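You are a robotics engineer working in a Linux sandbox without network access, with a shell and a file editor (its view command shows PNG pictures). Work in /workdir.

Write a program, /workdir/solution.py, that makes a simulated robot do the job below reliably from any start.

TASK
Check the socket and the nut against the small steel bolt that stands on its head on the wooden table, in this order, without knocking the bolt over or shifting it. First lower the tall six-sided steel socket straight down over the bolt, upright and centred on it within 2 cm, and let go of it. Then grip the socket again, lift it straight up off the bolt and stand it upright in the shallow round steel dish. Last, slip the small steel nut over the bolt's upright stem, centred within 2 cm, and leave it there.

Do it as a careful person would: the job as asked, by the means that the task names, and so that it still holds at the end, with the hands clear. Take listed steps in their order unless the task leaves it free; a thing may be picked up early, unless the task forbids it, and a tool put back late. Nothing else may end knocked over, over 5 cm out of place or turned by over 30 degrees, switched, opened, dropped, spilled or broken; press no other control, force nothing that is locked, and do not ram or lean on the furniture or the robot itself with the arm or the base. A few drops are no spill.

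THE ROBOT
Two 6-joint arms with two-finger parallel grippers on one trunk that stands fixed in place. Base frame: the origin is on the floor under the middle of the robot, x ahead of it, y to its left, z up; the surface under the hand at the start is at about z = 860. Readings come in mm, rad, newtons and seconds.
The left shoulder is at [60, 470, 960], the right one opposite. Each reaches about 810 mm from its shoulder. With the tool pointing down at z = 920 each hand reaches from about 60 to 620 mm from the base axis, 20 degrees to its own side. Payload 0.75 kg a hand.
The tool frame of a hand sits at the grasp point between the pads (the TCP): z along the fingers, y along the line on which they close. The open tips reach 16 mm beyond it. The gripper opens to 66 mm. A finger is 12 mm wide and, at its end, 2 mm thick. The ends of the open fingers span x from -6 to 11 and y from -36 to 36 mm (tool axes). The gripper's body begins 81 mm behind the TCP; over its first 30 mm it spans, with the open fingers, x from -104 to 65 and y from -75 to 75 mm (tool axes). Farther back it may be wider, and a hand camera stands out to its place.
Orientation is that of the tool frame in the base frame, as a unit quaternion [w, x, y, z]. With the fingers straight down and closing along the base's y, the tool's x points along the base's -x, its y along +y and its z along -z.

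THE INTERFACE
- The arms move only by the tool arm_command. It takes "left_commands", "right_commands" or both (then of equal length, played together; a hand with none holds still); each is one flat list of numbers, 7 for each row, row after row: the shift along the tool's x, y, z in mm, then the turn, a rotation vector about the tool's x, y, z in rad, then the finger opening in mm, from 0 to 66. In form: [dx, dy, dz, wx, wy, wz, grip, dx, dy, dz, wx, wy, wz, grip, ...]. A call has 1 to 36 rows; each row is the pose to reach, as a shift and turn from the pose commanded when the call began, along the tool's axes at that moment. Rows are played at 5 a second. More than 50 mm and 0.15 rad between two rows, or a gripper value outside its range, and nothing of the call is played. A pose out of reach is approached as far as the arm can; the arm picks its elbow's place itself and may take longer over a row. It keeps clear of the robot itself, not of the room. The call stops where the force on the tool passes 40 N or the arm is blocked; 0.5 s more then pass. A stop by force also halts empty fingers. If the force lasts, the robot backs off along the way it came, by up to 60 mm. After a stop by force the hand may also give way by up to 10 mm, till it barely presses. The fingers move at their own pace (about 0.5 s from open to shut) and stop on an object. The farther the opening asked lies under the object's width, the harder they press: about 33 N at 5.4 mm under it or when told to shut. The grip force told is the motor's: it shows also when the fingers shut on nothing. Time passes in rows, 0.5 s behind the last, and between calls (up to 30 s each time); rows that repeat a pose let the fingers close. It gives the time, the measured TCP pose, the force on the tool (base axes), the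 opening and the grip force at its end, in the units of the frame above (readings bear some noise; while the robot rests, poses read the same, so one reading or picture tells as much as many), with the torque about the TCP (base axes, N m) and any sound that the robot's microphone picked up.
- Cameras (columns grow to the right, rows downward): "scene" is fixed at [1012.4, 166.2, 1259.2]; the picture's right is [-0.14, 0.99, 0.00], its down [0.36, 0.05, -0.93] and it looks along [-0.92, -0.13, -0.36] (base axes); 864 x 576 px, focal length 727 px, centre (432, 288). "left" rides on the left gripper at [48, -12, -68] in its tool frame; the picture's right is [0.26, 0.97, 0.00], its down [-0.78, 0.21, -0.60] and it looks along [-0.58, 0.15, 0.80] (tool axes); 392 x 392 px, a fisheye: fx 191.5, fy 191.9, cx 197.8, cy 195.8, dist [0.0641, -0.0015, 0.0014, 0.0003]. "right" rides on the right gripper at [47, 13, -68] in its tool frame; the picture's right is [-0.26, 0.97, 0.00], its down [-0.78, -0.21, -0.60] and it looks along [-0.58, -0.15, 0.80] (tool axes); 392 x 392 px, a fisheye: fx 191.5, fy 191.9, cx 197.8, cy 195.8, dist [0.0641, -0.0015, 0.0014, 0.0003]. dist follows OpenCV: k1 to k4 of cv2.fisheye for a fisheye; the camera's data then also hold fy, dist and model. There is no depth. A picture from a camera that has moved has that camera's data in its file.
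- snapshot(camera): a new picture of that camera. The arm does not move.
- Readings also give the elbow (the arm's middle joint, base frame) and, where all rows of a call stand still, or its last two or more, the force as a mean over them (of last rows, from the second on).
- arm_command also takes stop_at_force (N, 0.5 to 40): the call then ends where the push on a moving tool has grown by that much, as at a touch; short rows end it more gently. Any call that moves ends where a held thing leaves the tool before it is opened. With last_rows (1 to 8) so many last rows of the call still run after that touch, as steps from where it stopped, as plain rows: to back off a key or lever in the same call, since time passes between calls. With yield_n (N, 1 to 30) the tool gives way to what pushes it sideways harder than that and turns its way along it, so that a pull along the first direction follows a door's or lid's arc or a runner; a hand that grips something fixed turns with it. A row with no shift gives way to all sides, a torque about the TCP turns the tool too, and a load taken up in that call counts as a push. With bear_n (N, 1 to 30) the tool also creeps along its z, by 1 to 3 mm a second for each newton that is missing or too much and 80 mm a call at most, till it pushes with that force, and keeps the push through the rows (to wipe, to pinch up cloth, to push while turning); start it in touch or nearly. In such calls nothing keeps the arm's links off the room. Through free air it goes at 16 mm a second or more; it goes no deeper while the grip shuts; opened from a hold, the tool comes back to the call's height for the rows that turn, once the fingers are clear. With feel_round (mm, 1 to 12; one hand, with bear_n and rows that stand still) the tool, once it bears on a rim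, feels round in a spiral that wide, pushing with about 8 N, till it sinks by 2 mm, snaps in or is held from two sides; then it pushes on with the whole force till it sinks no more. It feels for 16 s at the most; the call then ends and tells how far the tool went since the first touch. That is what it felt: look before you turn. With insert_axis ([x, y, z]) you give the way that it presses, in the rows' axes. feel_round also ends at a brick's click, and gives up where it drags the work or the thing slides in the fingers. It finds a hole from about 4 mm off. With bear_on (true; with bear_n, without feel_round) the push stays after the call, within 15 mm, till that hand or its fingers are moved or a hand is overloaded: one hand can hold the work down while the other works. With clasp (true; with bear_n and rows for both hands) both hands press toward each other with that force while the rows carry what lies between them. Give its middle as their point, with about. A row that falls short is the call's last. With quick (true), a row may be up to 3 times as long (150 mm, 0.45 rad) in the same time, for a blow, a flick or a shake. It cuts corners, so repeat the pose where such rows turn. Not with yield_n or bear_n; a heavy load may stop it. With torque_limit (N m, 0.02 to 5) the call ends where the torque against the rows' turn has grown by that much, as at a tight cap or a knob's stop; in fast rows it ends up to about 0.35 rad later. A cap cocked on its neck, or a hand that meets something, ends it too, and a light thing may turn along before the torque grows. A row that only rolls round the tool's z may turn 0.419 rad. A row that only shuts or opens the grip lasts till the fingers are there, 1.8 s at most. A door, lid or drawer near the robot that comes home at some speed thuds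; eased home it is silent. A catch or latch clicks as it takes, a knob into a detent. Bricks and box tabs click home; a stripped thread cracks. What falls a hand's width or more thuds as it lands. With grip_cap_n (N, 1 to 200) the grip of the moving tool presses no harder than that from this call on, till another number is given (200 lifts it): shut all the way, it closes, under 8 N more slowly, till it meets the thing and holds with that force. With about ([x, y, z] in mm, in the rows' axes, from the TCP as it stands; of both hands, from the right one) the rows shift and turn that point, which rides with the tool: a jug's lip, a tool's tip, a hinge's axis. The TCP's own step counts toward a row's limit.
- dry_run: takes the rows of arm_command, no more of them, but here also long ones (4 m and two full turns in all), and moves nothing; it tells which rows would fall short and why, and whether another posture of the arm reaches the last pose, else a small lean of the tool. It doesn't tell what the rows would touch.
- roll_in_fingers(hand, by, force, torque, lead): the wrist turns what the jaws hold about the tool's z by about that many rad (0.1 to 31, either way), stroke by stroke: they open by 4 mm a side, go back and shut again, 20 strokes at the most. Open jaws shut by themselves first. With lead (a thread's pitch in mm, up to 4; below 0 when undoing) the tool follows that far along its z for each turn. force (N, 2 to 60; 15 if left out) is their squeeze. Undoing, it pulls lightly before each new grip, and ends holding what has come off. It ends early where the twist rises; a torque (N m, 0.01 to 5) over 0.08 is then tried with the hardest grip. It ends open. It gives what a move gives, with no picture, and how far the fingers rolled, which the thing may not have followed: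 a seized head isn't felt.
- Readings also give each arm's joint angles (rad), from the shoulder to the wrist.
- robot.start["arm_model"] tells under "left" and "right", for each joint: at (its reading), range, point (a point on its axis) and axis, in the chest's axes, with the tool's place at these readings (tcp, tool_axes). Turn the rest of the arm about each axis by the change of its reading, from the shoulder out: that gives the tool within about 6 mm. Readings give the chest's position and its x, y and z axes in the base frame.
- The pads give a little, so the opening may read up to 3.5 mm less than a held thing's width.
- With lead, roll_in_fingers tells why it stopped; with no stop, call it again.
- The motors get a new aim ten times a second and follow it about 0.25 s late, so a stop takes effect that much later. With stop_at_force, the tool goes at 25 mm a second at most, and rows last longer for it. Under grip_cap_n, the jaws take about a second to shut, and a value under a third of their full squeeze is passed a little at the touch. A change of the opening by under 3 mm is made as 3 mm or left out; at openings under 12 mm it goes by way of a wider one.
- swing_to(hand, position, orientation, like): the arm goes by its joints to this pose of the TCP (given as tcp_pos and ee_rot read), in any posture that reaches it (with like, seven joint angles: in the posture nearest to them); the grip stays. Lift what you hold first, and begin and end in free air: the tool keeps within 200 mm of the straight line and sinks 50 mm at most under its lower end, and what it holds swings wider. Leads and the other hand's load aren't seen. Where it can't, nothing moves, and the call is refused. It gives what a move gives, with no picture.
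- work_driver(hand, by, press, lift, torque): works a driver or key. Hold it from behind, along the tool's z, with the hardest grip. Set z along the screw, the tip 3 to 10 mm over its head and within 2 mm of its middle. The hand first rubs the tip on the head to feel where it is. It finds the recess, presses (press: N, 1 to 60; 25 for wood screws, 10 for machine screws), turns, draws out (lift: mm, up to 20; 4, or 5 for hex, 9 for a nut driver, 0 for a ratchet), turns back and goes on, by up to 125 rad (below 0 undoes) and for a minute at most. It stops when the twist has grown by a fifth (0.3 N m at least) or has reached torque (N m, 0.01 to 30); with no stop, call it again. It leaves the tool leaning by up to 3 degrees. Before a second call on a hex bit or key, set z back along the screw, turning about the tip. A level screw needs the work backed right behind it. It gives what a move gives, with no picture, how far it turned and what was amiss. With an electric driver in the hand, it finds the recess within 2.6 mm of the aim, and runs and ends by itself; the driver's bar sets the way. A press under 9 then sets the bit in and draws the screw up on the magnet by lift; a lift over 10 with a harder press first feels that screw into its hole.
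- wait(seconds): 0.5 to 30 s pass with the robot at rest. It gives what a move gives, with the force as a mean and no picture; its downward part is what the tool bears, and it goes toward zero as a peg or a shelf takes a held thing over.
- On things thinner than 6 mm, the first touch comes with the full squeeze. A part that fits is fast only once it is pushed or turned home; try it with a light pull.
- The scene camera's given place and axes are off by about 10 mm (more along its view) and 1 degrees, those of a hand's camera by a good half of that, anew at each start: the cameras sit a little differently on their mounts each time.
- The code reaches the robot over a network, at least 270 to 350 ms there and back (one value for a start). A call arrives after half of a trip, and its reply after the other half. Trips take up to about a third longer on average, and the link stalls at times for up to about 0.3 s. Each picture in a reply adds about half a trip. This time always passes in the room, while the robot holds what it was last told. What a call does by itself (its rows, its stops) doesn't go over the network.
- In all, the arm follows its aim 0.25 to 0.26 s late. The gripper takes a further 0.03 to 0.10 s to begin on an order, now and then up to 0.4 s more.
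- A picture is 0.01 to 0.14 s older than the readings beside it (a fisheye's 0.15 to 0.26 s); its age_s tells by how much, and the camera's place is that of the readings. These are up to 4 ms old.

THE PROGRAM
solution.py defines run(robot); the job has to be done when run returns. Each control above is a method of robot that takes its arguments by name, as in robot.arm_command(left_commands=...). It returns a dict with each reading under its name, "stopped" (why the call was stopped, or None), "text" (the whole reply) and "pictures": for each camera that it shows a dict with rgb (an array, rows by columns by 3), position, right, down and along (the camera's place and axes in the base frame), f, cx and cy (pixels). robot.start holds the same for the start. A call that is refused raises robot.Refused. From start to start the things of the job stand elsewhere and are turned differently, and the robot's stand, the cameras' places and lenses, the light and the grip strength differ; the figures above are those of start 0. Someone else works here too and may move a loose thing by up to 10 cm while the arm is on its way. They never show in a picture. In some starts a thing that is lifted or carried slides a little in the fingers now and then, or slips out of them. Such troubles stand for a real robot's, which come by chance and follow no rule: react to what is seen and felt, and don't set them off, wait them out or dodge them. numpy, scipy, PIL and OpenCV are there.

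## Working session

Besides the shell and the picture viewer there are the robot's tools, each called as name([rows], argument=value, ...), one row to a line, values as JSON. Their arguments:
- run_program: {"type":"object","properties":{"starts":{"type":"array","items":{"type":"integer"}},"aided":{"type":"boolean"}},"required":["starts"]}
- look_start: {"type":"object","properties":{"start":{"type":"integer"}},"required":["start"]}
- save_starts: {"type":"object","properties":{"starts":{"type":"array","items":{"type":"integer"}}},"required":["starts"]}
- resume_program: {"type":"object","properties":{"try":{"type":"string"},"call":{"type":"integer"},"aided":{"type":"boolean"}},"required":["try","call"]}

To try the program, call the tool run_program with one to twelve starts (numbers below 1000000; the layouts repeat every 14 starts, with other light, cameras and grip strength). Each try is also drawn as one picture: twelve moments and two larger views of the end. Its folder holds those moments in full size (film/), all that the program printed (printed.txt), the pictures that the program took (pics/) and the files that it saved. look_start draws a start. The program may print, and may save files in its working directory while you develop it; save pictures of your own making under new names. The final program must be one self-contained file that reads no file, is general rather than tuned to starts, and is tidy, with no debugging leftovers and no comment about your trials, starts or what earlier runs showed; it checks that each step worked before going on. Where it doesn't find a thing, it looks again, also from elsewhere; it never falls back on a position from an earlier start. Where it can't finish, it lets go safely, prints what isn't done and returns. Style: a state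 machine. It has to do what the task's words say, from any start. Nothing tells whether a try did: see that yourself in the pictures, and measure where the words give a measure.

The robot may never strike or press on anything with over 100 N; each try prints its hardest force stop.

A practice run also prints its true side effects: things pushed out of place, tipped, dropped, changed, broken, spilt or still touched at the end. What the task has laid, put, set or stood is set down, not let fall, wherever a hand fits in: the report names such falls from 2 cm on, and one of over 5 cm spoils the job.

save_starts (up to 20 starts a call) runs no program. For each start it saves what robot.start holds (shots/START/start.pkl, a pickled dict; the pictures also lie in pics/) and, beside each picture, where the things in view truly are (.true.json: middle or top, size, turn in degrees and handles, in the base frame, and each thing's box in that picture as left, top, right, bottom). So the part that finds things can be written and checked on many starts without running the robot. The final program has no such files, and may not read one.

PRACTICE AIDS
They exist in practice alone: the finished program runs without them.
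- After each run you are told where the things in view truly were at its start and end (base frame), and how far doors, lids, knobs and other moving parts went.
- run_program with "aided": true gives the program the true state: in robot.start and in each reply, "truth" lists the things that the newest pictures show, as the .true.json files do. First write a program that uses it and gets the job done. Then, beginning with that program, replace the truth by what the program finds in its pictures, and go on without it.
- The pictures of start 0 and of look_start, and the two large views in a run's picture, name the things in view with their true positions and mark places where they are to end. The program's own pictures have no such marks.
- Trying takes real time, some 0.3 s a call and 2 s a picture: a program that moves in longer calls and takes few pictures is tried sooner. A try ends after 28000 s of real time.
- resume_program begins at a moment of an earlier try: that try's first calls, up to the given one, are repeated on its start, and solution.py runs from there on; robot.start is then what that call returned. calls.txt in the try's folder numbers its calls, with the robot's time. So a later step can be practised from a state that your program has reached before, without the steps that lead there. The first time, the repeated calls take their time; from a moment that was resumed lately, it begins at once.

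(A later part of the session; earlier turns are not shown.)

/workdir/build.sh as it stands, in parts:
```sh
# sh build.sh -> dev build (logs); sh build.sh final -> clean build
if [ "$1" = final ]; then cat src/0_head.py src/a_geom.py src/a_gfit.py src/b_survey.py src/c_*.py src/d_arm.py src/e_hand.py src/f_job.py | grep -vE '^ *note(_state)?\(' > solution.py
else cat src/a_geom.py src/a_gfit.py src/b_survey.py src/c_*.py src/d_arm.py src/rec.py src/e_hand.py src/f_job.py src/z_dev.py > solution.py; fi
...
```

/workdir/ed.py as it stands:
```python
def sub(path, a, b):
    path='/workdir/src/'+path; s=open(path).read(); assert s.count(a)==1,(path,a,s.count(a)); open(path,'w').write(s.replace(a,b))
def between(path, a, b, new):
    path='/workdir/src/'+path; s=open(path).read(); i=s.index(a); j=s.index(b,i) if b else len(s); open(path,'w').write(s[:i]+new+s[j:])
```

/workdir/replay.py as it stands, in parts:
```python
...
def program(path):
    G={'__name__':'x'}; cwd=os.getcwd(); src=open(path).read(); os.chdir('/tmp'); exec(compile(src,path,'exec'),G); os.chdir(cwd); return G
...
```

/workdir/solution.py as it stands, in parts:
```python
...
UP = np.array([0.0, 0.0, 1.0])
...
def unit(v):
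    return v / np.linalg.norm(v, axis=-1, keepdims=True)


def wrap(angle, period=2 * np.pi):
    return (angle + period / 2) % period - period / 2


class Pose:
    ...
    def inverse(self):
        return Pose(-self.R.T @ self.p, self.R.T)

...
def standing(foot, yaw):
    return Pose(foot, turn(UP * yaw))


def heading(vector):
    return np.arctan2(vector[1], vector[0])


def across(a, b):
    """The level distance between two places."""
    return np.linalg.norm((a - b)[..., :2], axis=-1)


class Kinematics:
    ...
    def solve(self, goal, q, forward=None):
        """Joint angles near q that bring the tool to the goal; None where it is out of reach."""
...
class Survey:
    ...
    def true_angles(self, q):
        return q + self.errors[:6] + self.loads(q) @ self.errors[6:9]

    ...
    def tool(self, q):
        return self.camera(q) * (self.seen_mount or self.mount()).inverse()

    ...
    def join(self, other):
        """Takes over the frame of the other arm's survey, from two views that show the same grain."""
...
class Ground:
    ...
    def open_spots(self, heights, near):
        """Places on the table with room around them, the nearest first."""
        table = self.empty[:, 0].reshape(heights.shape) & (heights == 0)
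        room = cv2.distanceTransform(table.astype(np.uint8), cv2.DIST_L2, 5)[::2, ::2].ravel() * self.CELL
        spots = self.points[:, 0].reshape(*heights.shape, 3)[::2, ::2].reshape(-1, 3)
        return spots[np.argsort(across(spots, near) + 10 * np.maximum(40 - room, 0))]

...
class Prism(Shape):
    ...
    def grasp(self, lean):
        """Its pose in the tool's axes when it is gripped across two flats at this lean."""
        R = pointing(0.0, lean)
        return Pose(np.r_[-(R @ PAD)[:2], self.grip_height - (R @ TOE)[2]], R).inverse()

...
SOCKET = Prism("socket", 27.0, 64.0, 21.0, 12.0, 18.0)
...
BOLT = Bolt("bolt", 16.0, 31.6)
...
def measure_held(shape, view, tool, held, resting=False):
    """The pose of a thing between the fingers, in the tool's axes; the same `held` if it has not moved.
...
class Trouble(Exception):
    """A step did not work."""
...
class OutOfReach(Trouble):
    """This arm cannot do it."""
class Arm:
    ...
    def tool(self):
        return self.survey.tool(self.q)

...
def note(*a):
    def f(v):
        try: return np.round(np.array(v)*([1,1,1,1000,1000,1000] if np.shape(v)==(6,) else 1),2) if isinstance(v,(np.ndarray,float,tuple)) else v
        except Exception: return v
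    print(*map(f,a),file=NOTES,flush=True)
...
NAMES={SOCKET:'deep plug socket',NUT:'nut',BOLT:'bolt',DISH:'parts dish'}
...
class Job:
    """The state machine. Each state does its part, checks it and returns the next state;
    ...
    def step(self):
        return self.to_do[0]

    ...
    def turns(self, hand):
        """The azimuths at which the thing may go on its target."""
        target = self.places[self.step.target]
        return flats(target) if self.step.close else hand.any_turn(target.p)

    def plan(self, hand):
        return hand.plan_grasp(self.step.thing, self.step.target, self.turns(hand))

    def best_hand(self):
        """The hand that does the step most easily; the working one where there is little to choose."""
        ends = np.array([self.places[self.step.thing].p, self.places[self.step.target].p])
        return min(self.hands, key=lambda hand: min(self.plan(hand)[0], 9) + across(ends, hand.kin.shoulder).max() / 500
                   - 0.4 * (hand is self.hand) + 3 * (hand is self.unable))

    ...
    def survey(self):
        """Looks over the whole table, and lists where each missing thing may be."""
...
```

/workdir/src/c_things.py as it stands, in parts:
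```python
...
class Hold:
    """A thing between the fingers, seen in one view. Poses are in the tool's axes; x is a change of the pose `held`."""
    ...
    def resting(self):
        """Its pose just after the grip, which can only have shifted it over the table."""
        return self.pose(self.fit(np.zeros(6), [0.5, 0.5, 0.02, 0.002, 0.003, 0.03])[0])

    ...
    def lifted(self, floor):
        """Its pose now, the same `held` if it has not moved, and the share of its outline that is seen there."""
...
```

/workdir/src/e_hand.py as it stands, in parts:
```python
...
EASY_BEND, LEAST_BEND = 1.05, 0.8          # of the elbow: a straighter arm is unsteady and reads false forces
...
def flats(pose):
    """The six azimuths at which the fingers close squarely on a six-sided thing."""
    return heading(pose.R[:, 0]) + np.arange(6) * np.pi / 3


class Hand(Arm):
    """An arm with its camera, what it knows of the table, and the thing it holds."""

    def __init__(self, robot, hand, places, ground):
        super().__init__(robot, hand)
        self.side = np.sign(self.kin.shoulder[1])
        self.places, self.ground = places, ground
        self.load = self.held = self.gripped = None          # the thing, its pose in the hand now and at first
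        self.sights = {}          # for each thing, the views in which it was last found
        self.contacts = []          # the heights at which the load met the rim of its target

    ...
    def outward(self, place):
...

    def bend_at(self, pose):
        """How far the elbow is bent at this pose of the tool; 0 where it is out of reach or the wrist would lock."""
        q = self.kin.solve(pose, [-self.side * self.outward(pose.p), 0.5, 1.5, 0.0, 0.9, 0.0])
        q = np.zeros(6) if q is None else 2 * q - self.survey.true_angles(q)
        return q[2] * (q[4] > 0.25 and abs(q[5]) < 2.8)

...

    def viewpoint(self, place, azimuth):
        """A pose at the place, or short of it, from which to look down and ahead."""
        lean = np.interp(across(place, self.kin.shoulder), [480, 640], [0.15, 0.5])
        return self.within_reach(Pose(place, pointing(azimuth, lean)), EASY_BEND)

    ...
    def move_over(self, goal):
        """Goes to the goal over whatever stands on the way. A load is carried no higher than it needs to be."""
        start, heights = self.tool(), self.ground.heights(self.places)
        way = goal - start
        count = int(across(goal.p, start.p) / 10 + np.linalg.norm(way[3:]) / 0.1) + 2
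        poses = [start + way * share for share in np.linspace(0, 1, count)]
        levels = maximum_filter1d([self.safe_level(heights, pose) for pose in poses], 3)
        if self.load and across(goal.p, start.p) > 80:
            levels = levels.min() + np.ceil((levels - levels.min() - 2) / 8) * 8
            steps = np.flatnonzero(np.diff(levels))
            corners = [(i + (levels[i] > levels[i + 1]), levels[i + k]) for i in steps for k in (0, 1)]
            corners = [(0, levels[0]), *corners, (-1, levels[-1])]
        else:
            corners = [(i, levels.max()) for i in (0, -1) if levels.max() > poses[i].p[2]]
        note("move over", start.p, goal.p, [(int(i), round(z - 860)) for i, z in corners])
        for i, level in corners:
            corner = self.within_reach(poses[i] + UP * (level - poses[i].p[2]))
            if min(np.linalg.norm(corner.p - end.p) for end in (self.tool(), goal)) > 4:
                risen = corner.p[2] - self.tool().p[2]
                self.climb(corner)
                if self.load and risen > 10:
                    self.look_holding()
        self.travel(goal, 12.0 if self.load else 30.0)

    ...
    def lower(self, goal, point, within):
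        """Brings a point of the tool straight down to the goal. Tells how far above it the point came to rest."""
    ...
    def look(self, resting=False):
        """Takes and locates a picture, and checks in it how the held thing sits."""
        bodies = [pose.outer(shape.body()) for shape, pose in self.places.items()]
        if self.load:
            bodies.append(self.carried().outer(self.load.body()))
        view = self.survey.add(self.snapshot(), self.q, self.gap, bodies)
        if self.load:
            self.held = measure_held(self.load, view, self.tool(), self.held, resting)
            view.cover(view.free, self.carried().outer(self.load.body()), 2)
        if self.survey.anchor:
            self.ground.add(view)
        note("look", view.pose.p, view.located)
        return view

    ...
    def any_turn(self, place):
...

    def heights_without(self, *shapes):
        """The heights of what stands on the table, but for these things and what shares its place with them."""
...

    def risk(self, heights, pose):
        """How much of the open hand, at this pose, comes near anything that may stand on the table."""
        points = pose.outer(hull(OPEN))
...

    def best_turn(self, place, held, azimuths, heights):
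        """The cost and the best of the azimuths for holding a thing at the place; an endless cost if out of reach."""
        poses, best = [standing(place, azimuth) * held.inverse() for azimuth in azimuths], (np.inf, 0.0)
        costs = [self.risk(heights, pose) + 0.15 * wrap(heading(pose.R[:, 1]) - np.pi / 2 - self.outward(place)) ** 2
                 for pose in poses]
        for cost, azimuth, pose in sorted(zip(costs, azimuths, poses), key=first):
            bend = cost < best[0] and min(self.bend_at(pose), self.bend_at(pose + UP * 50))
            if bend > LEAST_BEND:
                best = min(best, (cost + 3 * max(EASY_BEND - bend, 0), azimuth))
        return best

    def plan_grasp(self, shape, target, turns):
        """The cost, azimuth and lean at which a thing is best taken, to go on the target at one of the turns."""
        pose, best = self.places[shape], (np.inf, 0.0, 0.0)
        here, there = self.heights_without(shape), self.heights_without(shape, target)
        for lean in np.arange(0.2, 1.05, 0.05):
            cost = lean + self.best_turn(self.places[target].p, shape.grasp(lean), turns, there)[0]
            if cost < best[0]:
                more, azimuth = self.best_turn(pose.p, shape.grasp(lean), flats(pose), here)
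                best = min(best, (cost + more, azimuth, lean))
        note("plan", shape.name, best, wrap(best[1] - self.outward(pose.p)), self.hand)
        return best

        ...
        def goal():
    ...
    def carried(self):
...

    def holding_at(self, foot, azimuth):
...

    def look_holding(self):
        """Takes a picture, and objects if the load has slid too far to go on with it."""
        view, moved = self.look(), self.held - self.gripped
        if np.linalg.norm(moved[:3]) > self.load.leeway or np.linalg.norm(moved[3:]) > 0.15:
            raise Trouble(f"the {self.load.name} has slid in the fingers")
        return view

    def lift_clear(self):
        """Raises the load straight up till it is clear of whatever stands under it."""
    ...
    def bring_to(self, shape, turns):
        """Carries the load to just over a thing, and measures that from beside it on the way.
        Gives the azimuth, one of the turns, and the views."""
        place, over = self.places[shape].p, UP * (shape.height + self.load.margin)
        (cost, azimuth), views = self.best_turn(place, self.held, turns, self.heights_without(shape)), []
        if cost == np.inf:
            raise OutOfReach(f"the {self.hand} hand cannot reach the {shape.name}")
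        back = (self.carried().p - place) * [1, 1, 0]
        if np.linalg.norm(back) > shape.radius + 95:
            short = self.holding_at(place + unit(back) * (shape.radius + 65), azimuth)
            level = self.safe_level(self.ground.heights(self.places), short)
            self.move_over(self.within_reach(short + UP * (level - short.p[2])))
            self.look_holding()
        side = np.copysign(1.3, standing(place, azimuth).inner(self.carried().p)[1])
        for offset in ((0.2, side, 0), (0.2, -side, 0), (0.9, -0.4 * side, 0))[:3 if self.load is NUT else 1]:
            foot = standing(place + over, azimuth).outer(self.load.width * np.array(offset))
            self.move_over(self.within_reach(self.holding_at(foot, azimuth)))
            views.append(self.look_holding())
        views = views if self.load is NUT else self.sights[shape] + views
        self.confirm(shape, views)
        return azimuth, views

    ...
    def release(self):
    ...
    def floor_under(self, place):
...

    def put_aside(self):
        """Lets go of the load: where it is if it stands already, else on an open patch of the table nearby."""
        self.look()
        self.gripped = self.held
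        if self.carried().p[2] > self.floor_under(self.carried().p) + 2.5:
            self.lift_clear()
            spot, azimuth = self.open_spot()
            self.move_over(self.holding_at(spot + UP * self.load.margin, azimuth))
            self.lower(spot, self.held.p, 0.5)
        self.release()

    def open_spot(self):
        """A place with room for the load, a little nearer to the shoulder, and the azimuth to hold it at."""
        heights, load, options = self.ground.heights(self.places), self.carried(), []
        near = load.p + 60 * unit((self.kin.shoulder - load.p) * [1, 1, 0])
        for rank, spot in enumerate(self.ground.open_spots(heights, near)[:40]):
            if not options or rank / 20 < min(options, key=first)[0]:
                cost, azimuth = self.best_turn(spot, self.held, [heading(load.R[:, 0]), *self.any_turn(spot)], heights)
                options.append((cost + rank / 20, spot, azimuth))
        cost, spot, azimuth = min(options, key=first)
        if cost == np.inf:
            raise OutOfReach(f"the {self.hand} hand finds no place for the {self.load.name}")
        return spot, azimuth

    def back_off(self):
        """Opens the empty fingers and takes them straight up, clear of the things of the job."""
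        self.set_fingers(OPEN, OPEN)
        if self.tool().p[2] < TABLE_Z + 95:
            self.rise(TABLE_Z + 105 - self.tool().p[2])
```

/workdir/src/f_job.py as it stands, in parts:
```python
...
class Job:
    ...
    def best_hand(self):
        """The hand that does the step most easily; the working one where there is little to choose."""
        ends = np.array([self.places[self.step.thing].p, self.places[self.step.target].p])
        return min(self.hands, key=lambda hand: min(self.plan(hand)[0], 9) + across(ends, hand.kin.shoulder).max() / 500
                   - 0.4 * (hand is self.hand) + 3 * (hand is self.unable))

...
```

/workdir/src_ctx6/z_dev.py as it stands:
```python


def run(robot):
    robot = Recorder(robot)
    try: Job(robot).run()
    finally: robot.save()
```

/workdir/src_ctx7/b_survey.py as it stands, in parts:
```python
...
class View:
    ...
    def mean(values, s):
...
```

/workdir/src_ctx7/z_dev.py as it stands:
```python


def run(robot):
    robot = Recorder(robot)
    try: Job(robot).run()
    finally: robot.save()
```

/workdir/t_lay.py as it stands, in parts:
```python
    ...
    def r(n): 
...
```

```bash
cd /workdir && python - <<'EOF'
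from ed import *
H='e_hand.py'
between(H,'    def bend_at(self','    def viewpoint','''    def bends(self, pose):
        """How far the elbow and the wrist are bent at this pose of the tool; 0 where the arm cannot take it."""
        q = self.kin.solve(pose, [-self.side * self.outward(pose.p), 0.5, 1.5, 0.0, 0.9, 0.0])
        q = np.zeros(6) if q is None else 2 * q - self.survey.true_angles(q)
        return q[2], q[4] * (abs(q[3]) < 2.0 and abs(q[5]) < 2.8)

    def strain(self, poses):
        """The cost of holding the tool at these poses; endless where the elbow or the wrist would be too straight."""
        least = EASY_BEND
        for pose in poses:
            elbow, wrist = self.bends(pose)
            least = min(least, elbow, wrist + 0.55)
            if least < LEAST_BEND:
                return np.inf
        return 3 * (EASY_BEND - least)

    def within_reach(self, pose, bend=LEAST_BEND):
        """The pose, drawn toward the shoulder as far as the elbow needs."""
        inward = unit((self.kin.shoulder - pose.p) * [1, 1, 0])
        for back in range(0, 60 if self.load else 250, 5):
            if self.bends(pose + inward * back)[0] > bend:
                return pose + inward * back
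        raise OutOfReach(f"the {self.hand} hand cannot reach {pose.p.round()}")

''')
sub(H,'''class Hand(Arm):''','''def route(start, goal, step):
    """Poses about `step` mm apart on the straight way from start to goal."""
    way = goal - start
    count = int((across(goal.p, start.p) + 100 * np.linalg.norm(way[3:])) / step) + 2
    return [start + way * share for share in np.linspace(0, 1, count)]


class Hand(Arm):''')
between(H,'        way = goal - start\n        count = int(across(goal.p, start.p) / 10','        levels = maximum','''        poses = route(start, goal, 10.0)
''')
between(H,'    def best_turn(self','        note("plan"','''    def best_turn(self, place, held, azimuths, heights, origin=None, limit=np.inf):
        """The cost and the best of the azimuths for holding a thing at the place, coming from the tool's pose `origin`.
        The cost is `limit` where none is cheaper."""
        poses, best = [standing(place, azimuth) * held.inverse() for azimuth in azimuths], (limit, 0.0)
        costs = [self.risk(heights, pose) + 0.15 * wrap(heading(pose.R[:, 1]) - np.pi / 2 - self.outward(place)) ** 2
                 for pose in poses]
        for cost, azimuth, pose in sorted(zip(costs, azimuths, poses), key=first):
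            if cost < best[0]:
                way = route(origin, pose, 50.0)[1:-1] if origin else []
                best = min(best, (cost + self.strain([pose, pose + UP * 50] + [step + UP * 20 for step in way]), azimuth))
        return best

    def plan_grasp(self, shape, target, turns):
        """The cost, azimuth and lean at which a thing is best taken, to go on the target at one of the turns."""
        pose, best = self.places[shape], (np.inf, 0.0, 0.0)
        here, there = self.heights_without(shape), self.heights_without(shape, target)
        for lean, azimuth in product(np.arange(0.2, 1.05, 0.05), flats(pose)):
            held = shape.grasp(lean)
            cost = lean + self.best_turn(pose.p, held, [azimuth], here, limit=best[0])[0]
            if cost < best[0]:
                origin = standing(pose.p, azimuth) * held.inverse()
                cost += self.best_turn(self.places[target].p, held, turns, there, origin, best[0])[0]
                best = min(best, (cost, azimuth, lean))
''')
sub(H,'''            self.held = measure_held(self.load, view, self.tool(), self.held, resting)
''','''            hold = Hold(self.load, view, self.tool(), self.held)
            self.held, self.held_seen = (hold.resting(), 1.0) if resting else hold.lifted(self.floor_under(self.carried().p))
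''')
sub(H,'''        self.sights = {} ''','''        self.held_seen = 1.0          # the share of the load's outline that the latest view showed
        self.sights = {} ''')
sub(H,'''            raise Trouble(f"the {self.load.name} has slid in the fingers")
''','''            raise Trouble(f"the {self.load.name} has slid in the fingers")
        if self.held_seen < 0.55:
            raise Trouble(f"it cannot be seen how the {self.load.name} sits in the fingers")
''')
between(H,'        (cost, azimuth), views = self.best_turn(place','            level = self.safe_level','''        here, distance, views = self.tool(), across(self.carried().p, place), []
        cost, azimuth = self.best_turn(place, self.held, turns, self.heights_without(shape), here)
        if cost == np.inf:
            raise OutOfReach(f"the {self.hand} hand cannot take the {self.load.name} to the {shape.name}")
        if distance > shape.radius + 95:
            short = here + (self.holding_at(place, azimuth) - here) * (1 - (shape.radius + 65) / distance)
''')
between(H,'    def put_aside(self','    def back_off','''    def put_aside(self):
        """Sets the load down: where it is if it stands already or is around the bolt, else on an open patch nearby."""
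        self.look()
        self.gripped, foot = self.held, self.carried().p
        floor = self.floor_under(foot)
        if self.load is SOCKET and BOLT in self.places and across(foot, self.places[BOLT].p) < 6 and foot[2] < floor + 25:
            foot = np.r_[self.places[BOLT].p[:2], floor + self.lower(self.places[BOLT].p, self.held.p, 1.0)]
        if foot[2] > floor + 2.5:
            self.lift_clear()
            spot, azimuth = self.open_spot()
            self.move_over(self.holding_at(spot + UP * self.load.margin, azimuth))
            self.lower(spot, self.held.p, 0.5)
        self.release()

    def open_spot(self):
        """A place with room for the load and the hand, a little nearer to the shoulder, and the azimuth to hold it at."""
        heights, load, best = self.ground.heights(self.places), self.carried(), (np.inf, None, None)
        near = load.p + 40 * unit((self.kin.shoulder - load.p) * [1, 1, 0])
        for rank, spot in enumerate(self.ground.open_spots(heights, near)[:150]):
            if rank / 60 < best[0]:
                azimuths = [heading(load.R[:, 0]), *self.any_turn(spot)]
                cost, azimuth = self.best_turn(spot, self.held, azimuths, heights, self.tool(), best[0])
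                best = min(best, (cost + rank / 60, spot, azimuth), key=first)
        if best[0] == np.inf:
            raise OutOfReach(f"the {self.hand} hand finds no place for the {self.load.name}")
        return best[1:]

''')
EOF
sh build.sh; grep -n "bend_at\|measure_held" src/*.py; cat t_lay.py | head; cat > t_plan.py <<'EOF'
"""plans for all layouts from the truth, without clutter"""
from replay import *
import json,glob,time
G=program('/workdir/solution.py'); globals().update({k:v for k,v in G.items() if k[0]!='_' and k not in('run','note')})
for s in range(14):
    class R: start=pickle.load(open(f'shots/{s}/start.pkl','rb'))
    T={}
    for f in glob.glob(f'shots/{s}/pics/*.true.json'):
        j=json.load(open(f)); j=j if isinstance(j,list) else [v for v in j.values() if isinstance(v,list) and v and isinstance(v[0],dict)][0]
        for t in j: T[t['name']]=t
    job=Job(R); job.ground.empty[:]=True; out=[]
    try:
        for sh,n in NAMES.items(): job.places[sh]=standing(np.r_[T[n]['centre'][:2],860],np.radians([T[n][q] for q in('yaw','turn','turned') if q in T[n]][0]))
    except KeyError as e: print(s,'missing',e); continue
    t0=time.time()
    while job.to_do:
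        res=[job.plan(h) for h in job.hands]; job.hand=job.best_hand()
        out.append(' '.join('%s%s %.2f lean %.2f'%('*'*(h is job.hand),h.hand[0],r[0],r[2]) for h,r in zip(job.hands,res)))
        job.places[job.step.thing]=standing(job.places[job.step.target].p,0.3); job.to_do.pop(0)
    print(s,' | '.join(out),'%.1fs'%((time.time()-t0)/12))
EOF
python t_plan.py
```

```text
import json,glob,numpy as np
for s in range(14):
    T={}
    for f in glob.glob(f'shots/{s}/pics/*.true.json')+glob.glob(f'shots/{s}/*.true.json'):
        J=json.load(open(f)); J=J if isinstance(J,list) else J.get('things',J)
        for t in J: T[t['name']]=t
    def r(n): 
        c=np.array(T[n]['centre'][:2]); return '%s(%d,%d)L%d R%d'%(n[-6:],*c,np.linalg.norm(c-[60,470]),np.linalg.norm(c-[60,-470]))
    print(s,*[r(n) for n in ('deep plug socket','bolt','nut','parts dish')])
    print('     ',[(n[:9],int(t['centre'][0]),int(t['centre'][1]),int(t['size'][2])) for n,t in T.items() if n not in ('deep plug socket','bolt','nut','parts dish') and 'centre' in t and 'size' in t and t['size'][2]>30])
0 r 1.56 lean 1.00 *l 0.22 lean 0.20 | r 1.00 lean 0.80 *l 0.31 lean 0.30 | *r 0.22 lean 0.20 l 0.49 lean 0.45 0.3s
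1 r 0.79 lean 0.75 *l 0.21 lean 0.20 | r 1.07 lean 0.80 *l 0.26 lean 0.25 | r 0.59 lean 0.50 *l 0.25 lean 0.20 0.3s
2 r 0.37 lean 0.30 *l 0.21 lean 0.20 | r 0.92 lean 0.40 *l 0.56 lean 0.55 | *r 0.89 lean 0.25 l 22.26 lean 0.95 0.4s
3 r 0.47 lean 0.45 *l 0.38 lean 0.35 | r inf lean 0.00 *l 1.00 lean 0.80 | r 0.36 lean 0.30 *l 0.61 lean 0.55 0.4s
4 r 0.77 lean 0.70 *l 0.63 lean 0.60 | r 1.70 lean 0.95 *l 0.61 lean 0.60 | *r 0.22 lean 0.20 l 0.89 lean 0.70 0.4s
5 r 1.46 lean 0.90 *l 0.38 lean 0.35 | r inf lean 0.00 *l 0.38 lean 0.35 | *r 0.46 lean 0.45 l 1.11 lean 0.85 0.3s
6 r inf lean 0.00 *l 0.89 lean 0.80 | r inf lean 0.00 *l 0.79 lean 0.75 | r 1.43 lean 0.85 *l 0.85 lean 0.75 0.3s
7 r 0.58 lean 0.55 *l 0.47 lean 0.45 | r inf lean 0.00 *l 0.65 lean 0.65 | r 0.40 lean 0.35 *l 0.53 lean 0.50 0.4s
8 *r 0.35 lean 0.35 l 0.97 lean 0.75 | *r 1.14 lean 0.90 l 0.86 lean 0.75 | *r 0.40 lean 0.35 l 0.86 lean 0.80 0.5s
9 r 2.17 lean 1.00 *l 0.22 lean 0.20 | r inf lean 0.00 *l 0.65 lean 0.50 | r inf lean 0.00 *l 0.23 lean 0.20 0.3s
10 r 1.65 lean 1.00 *l 0.22 lean 0.20 | r inf lean 0.00 *l 0.22 lean 0.20 | r 0.23 lean 0.20 *l 0.35 lean 0.25 0.2s
11 r 1.02 lean 0.75 *l 0.20 lean 0.20 | r inf lean 0.00 *l 0.40 lean 0.40 | r 0.50 lean 0.40 *l 0.22 lean 0.20 0.3s
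12 *r 0.78 lean 0.70 l 0.88 lean 0.70 | r inf lean 0.00 *l 0.84 lean 0.75 | *r 0.24 lean 0.20 l 0.83 lean 0.80 0.5s
13 *r 0.21 lean 0.20 l 0.50 lean 0.50 | r inf lean 0.00 *l 0.52 lean 0.50 | *r 0.20 lean 0.20 l 0.91 lean 0.60 0.3s
```

```bash
cd /workdir && python - <<'EOF'
from ed import *
sub('e_hand.py','cost = lean + self.best_turn(pose.p','cost = max(lean, 3 * lean - 1.2) + self.best_turn(pose.p')
sub('f_job.py','- 0.4 * (hand is self.hand)','- 0.3 * (hand is self.hand)')
EOF
sh build.sh; python t_plan.py | cut -c1-150 | sed -n '4,5p;7p;9p;13p'; cat t_moved.py | head -12; python t_moved.py runs/030_start19 "mixing cup" | cut -c1-220 | head; awk '/^== line_up/{f=1} /^TROUBLE/{if(f)exit} f' runs/030_start24/notes.txt | grep -E "^(dip|confirm|==)" | cut -c1-130 | head -50
```

```text
3 r 0.47 lean 0.45 *l 0.38 lean 0.35 | r inf lean 0.00 *l 1.32 lean 0.75 | *r 0.36 lean 0.30 l 0.61 lean 0.55 0.4s
4 r 0.97 lean 0.70 *l 0.63 lean 0.60 | r 2.40 lean 0.95 *l 0.61 lean 0.60 | *r 0.22 lean 0.20 l 1.09 lean 0.70 0.4s
6 r inf lean 0.00 *l 1.24 lean 0.75 | r inf lean 0.00 *l 1.09 lean 0.75 | r 1.91 lean 0.80 *l 1.14 lean 0.70 0.3s
8 *r 0.35 lean 0.35 l 1.25 lean 0.70 | r 1.64 lean 0.80 *l 1.16 lean 0.75 | *r 0.40 lean 0.35 l 1.26 lean 0.80 0.4s
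12 *r 0.94 lean 0.65 l 1.08 lean 0.70 | r inf lean 0.00 *l 1.14 lean 0.75 | *r 0.24 lean 0.20 l 1.18 lean 0.75 0.4s
"""python t_moved.py runs/X name...: when did these things move"""
import pickle,sys,numpy as np
L=pickle.load(open(sys.argv[1]+'/log.pkl','rb')); prev={}
for i,l in enumerate(L):
    for t in l['rep'].get('truth',[]):
        if any(n in t['name'] for n in sys.argv[2:]):
            c=np.array(t['centre']); p=prev.get(t['name'])
            if p is not None and (np.linalg.norm(c-p[0])>1.5 or abs(t['tilt']-p[1])>2):
                r=[x['rep'] for x in L[:i+1] if 'left_tcp_pos' in x['rep']][-1]
                print(i,'(since %d)'%p[2],l['tag'],t['name'],c,t['tilt'],'L',np.round(r['left_tcp_pos']),'R',np.round(r['right_tcp_pos'])); p=None
            prev[t['name']]=(c,t['tilt'],i) if p is None else (p[0],p[1],i)
150 (since 149) take mixing cup [ 352. -199.  911.] 3 L [ 185.  344. 1132.] R [ 400. -109.  884.]
152 (since 151) take mixing cup [ 353. -198.  912.] 4 L [ 185.  343. 1132.] R [ 401. -109.  883.]
155 (since 154) take mixing cup [ 355. -198.  912.] 5 L [ 185.  343. 1133.] R [ 401. -110.  881.]
158 (since 157) take mixing cup [ 357. -198.  913.] 6 L [ 186.  343. 1133.] R [ 401. -110.  879.]
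160 (since 159) take mixing cup [ 359. -198.  914.] 8 L [ 186.  343. 1133.] R [ 401. -109.  878.]
164 (since 163) take mixing cup [ 360. -197.  915.] 9 L [ 186.  344. 1133.] R [ 401. -108.  877.]
167 (since 166) take mixing cup [ 357. -202.  911.] 1 L [ 186.  344. 1132.] R [ 401. -107.  882.]
== line_up 56 left [('deep', [349, 8, 939], 0), ('bolt', [315, -3, 876], 0), ('part', [496, 173, 873], 0), ('nut', [263, -50, 865]
confirm bolt 3 [306.68   1.06 860.  ] [ 0.04 -0.    0.  ] 0.92 [0.92]
confirm bolt 3 [306.71   1.06 860.  ] [ 0.04 -0.01  0.  ] 0.92 [0.92]
dip [ 0.63  0.72 -0.77] 4.11
dip [-0.22  1.06 -1.3 ] 4.01
dip [ 0.93  0.08 -0.69] 3.73
== bring 74 left [('deep', [317, -6, 936], 1), ('bolt', [315, -3, 876], 0), ('part', [496, 173, 873], 0), ('nut', [263, -50, 865],
confirm bolt 3 [306.7    0.98 860.  ] [-0.01 -0.07  0.  ] 0.92 [0.93]
== line_up 76 left [('deep', [350, 6, 944], 1), ('bolt', [315, -3, 876], 0), ('part', [496, 173, 873], 0), ('nut', [263, -50, 865]
confirm bolt 3 [306.71   0.98 860.  ] [ 0.01 -0.    0.  ] 0.92 [0.93]
confirm bolt 3 [306.73   0.98 860.  ] [ 0.02 -0.01  0.  ] 0.92 [0.93]
dip [ 0.37  0.83 -0.22] 3.5
dip [ 0.1  -0.7   1.55] 3.21
dip [ 0.61 -0.75  0.94] 3.2
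dip [ 0.24 -0.73  0.21] 3.21
dip [1.93 0.26 1.31] 3.37
dip [ 1.69  0.31 -0.21] 3.41
== bring 98 left [('deep', [317, -4, 938], 1), ('bolt', [315, -3, 876], 0), ('part', [496, 173, 873], 0), ('nut', [263, -50, 865],
confirm bolt 3 [306.74   1.03 860.  ] [0.01 0.05 0.  ] 0.92 [0.91]
== line_up 100 left [('deep', [349, 7, 940], 1), ('bolt', [315, -3, 876], 0), ('part', [496, 173, 873], 0), ('nut', [263, -50, 865
confirm bolt 3 [306.76   1.04 860.  ] [0.02 0.01 0.  ] 0.88 [0.92]
confirm bolt 3 [306.79   1.05 860.  ] [0.03 0.   0.  ] 0.88 [0.92]
dip [-1.83  0.98  0.11] 4.04
dip [ 0.87 -2.    1.13] 3.87
dip [ 0.95 -1.9   0.06] 3.88
dip [ 0.08  0.67 -0.74] 4.13
```

```bash
cd /workdir && awk '/^== take 14/{f=1} f' runs/030_start19/notes.txt | head -22 | cut -c1-140; cat t_map.py; python - <<'EOF'
import glob,re,numpy as np
H=[];S=[]
for f in glob.glob('/workdir/runs/029*/notes.txt')+glob.glob('/workdir/runs/030*/notes.txt'):
    load=None;n=0
    for l in open(f):
        if l.startswith('held'): load=l.split()[1]
        if l.startswith('dip') and load=='nut':
            H.append([float(x) for x in re.findall(r'-?\d+\.?\d*',l)][:3])
H=np.array(H); print(len(H)); print(dict(zip(np.arange(-4,2,0.25),np.histogram(np.clip(H[:,2],-3.9,1.9),np.arange(-4,2.01,0.25))[0].tolist())).values())
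ok=H[:,2]<-1.6; print('entered offsets',H[ok][:,:2].round(1).tolist()); c=(H[:,2]>-1.3)&(H[:,2]<0.6); print('contacts',c.sum(),H[c,:2].mean(0),H[c,:2].std(0))
EOF
```

```text
== take 142 right [('deep', [542, 128, 896], 0), ('bolt', [437, 12, 876], 0), ('part', [541, 128, 873], 0), ('nut', [402, -104, 865], 0)]
plan nut [0.68 5.84 0.45] -1.24 right
plan nut [1.16 5.84 0.85] 0.59 left
plan nut [0.68 5.84 0.45] -1.24 right
move over [ 417.92 -137.65  964.81] [ 407.84 -113.92  918.21] [(0, 113), (-1, 113)]
climb [-0.51 -0.06 -0.2 ]
climb [ 0.33 -0.41  9.89]
look [345.38 -70.05 963.55] True
confirm nut 3 [ 408.57 -114.33  860.  ] [-0.1  -0.02  0.  ] 0.88 [0.64]
look [348.18 -68.86 935.74] True
confirm nut 4 [ 408.58 -114.28  860.  ] [0.01 0.05 0.  ] 0.92 [0.68]
lower [ 0.52 -0.29  8.98] 6.0
lower [0.89 1.28 7.84] 6.0
lower [0.87 1.24 6.98] 5.49
lower [0.98 0.99 6.47] 4.89
lower [0.99 1.31 6.11] 4.53
lower [0.88 1.47 5.12] 5.78
lower [0.87 0.98 5.02] 3.58
lower [1.24 0.87 4.16] 5.01
lower [1.71 0.06 3.63] 2.91
lower [1.29 0.04 3.32] 2.54
lower [1.28 0.26 2.61] 3.82
"""python t_map.py run:call ... -> height maps of the working hand at that call"""
from replay import *
from multiprocessing import Pool
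def one(a):
    d,k=a.split(':'); d='/workdir/runs/'+d; G=program(d+'/solution.py' if 'own' in sys.argv else '/workdir/solution.py'); G['print']=lambda *a,**k:0
    r=Replay(d); r.log=r.log[:int(k)]; os.chdir('/tmp'); job=G['Job'](G['Recorder'](r))
    try: job.run()
    except End: pass
    h=job.hand; H=h.ground.heights(job.places)[5:65,10:90]
    im=cv2.resize(cv2.applyColorMap((H*1.27).astype(np.uint8),cv2.COLORMAP_TURBO),None,fx=6,fy=6,interpolation=cv2.INTER_NEAREST)
    px=lambda p:(int((p[1]+405)*.6),int((p[0]-145)*.6))
    for n,t in h.robot.known.items():
        if 'size' in t and 'cap' not in n and t['size'][2]>8: cv2.circle(im,px(t['centre']),int(t['size'][0]*.3),(255,255,255),1); cv2.putText(im,'%d'%t['size'][2],px(t['centre']),0,.35,(255,255,255))
    for p in h.tool().outer(G['hull'](h.gap)): cv2.circle(im,px(p),1,(0,0,0),-1)
    cv2.putText(im,a+' '+h.hand,(3,12),0,.45,(255,255,255)); return im
if __name__=='__main__':
    with Pool(2) as p: ims=p.map(one,[a for a in sys.argv[1:] if ':' in a])
    os.chdir('/workdir'); grid(ims,3,'pics/a.png')
364
dict_values([11, 1, 5, 1, 2, 4, 1, 3, 0, 1, 2, 3, 5, 16, 29, 62, 46, 32, 18, 40, 40, 19, 9, 14])
entered offsets [[-0.0, 0.1], [0.5, -0.2], [-0.7, -0.1], [-0.3, -0.1], [-0.1, -0.1], [-0.4, -0.2], [-0.5, 0.4], [-0.3, 0.3], [-0.9, 0.3], [-0.2, 0.1], [-0.2, -0.3], [-0.7, 0.5], [-0.7, 0.6], [-0.4, 0.3], [-0.4, 0.1], [-0.4, -0.0], [-0.4, -0.4], [0.4, -0.1], [0.3, -0.3], [0.5, -0.1], [0.5, -0.1], [-0.5, 0.4], [-0.7, 0.4], [-0.4, -0.0], [-0.4, -0.1], [-0.8, -0.2], [0.3, 0.1], [0.3, 0.5], [0.2, 0.6]]
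contacts 201 [0.10243781 0.01308458] [0.52693097 0.51944425]
```

```bash
cd /workdir && wc -l src/* && cat build.sh
```

```text
  175 src/a_geom.py
   81 src/a_gfit.py
  369 src/b_survey.py
  297 src/c_things.py
  121 src/d_arm.py
  453 src/e_hand.py
  210 src/f_job.py
   27 src/rec.py
    6 src/z_dev.py
 1739 total
# sh build.sh -> dev build (logs); sh build.sh final -> clean build
if [ "$1" = final ]; then cat src/0_head.py src/a_geom.py src/a_gfit.py src/b_survey.py src/c_*.py src/d_arm.py src/e_hand.py src/f_job.py | grep -vE '^ *note(_state)?\(' > solution.py
else cat src/a_geom.py src/a_gfit.py src/b_survey.py src/c_*.py src/d_arm.py src/rec.py src/e_hand.py src/f_job.py src/z_dev.py > solution.py; fi
python -c "import ast;ast.parse(open('solution.py').read())"
```

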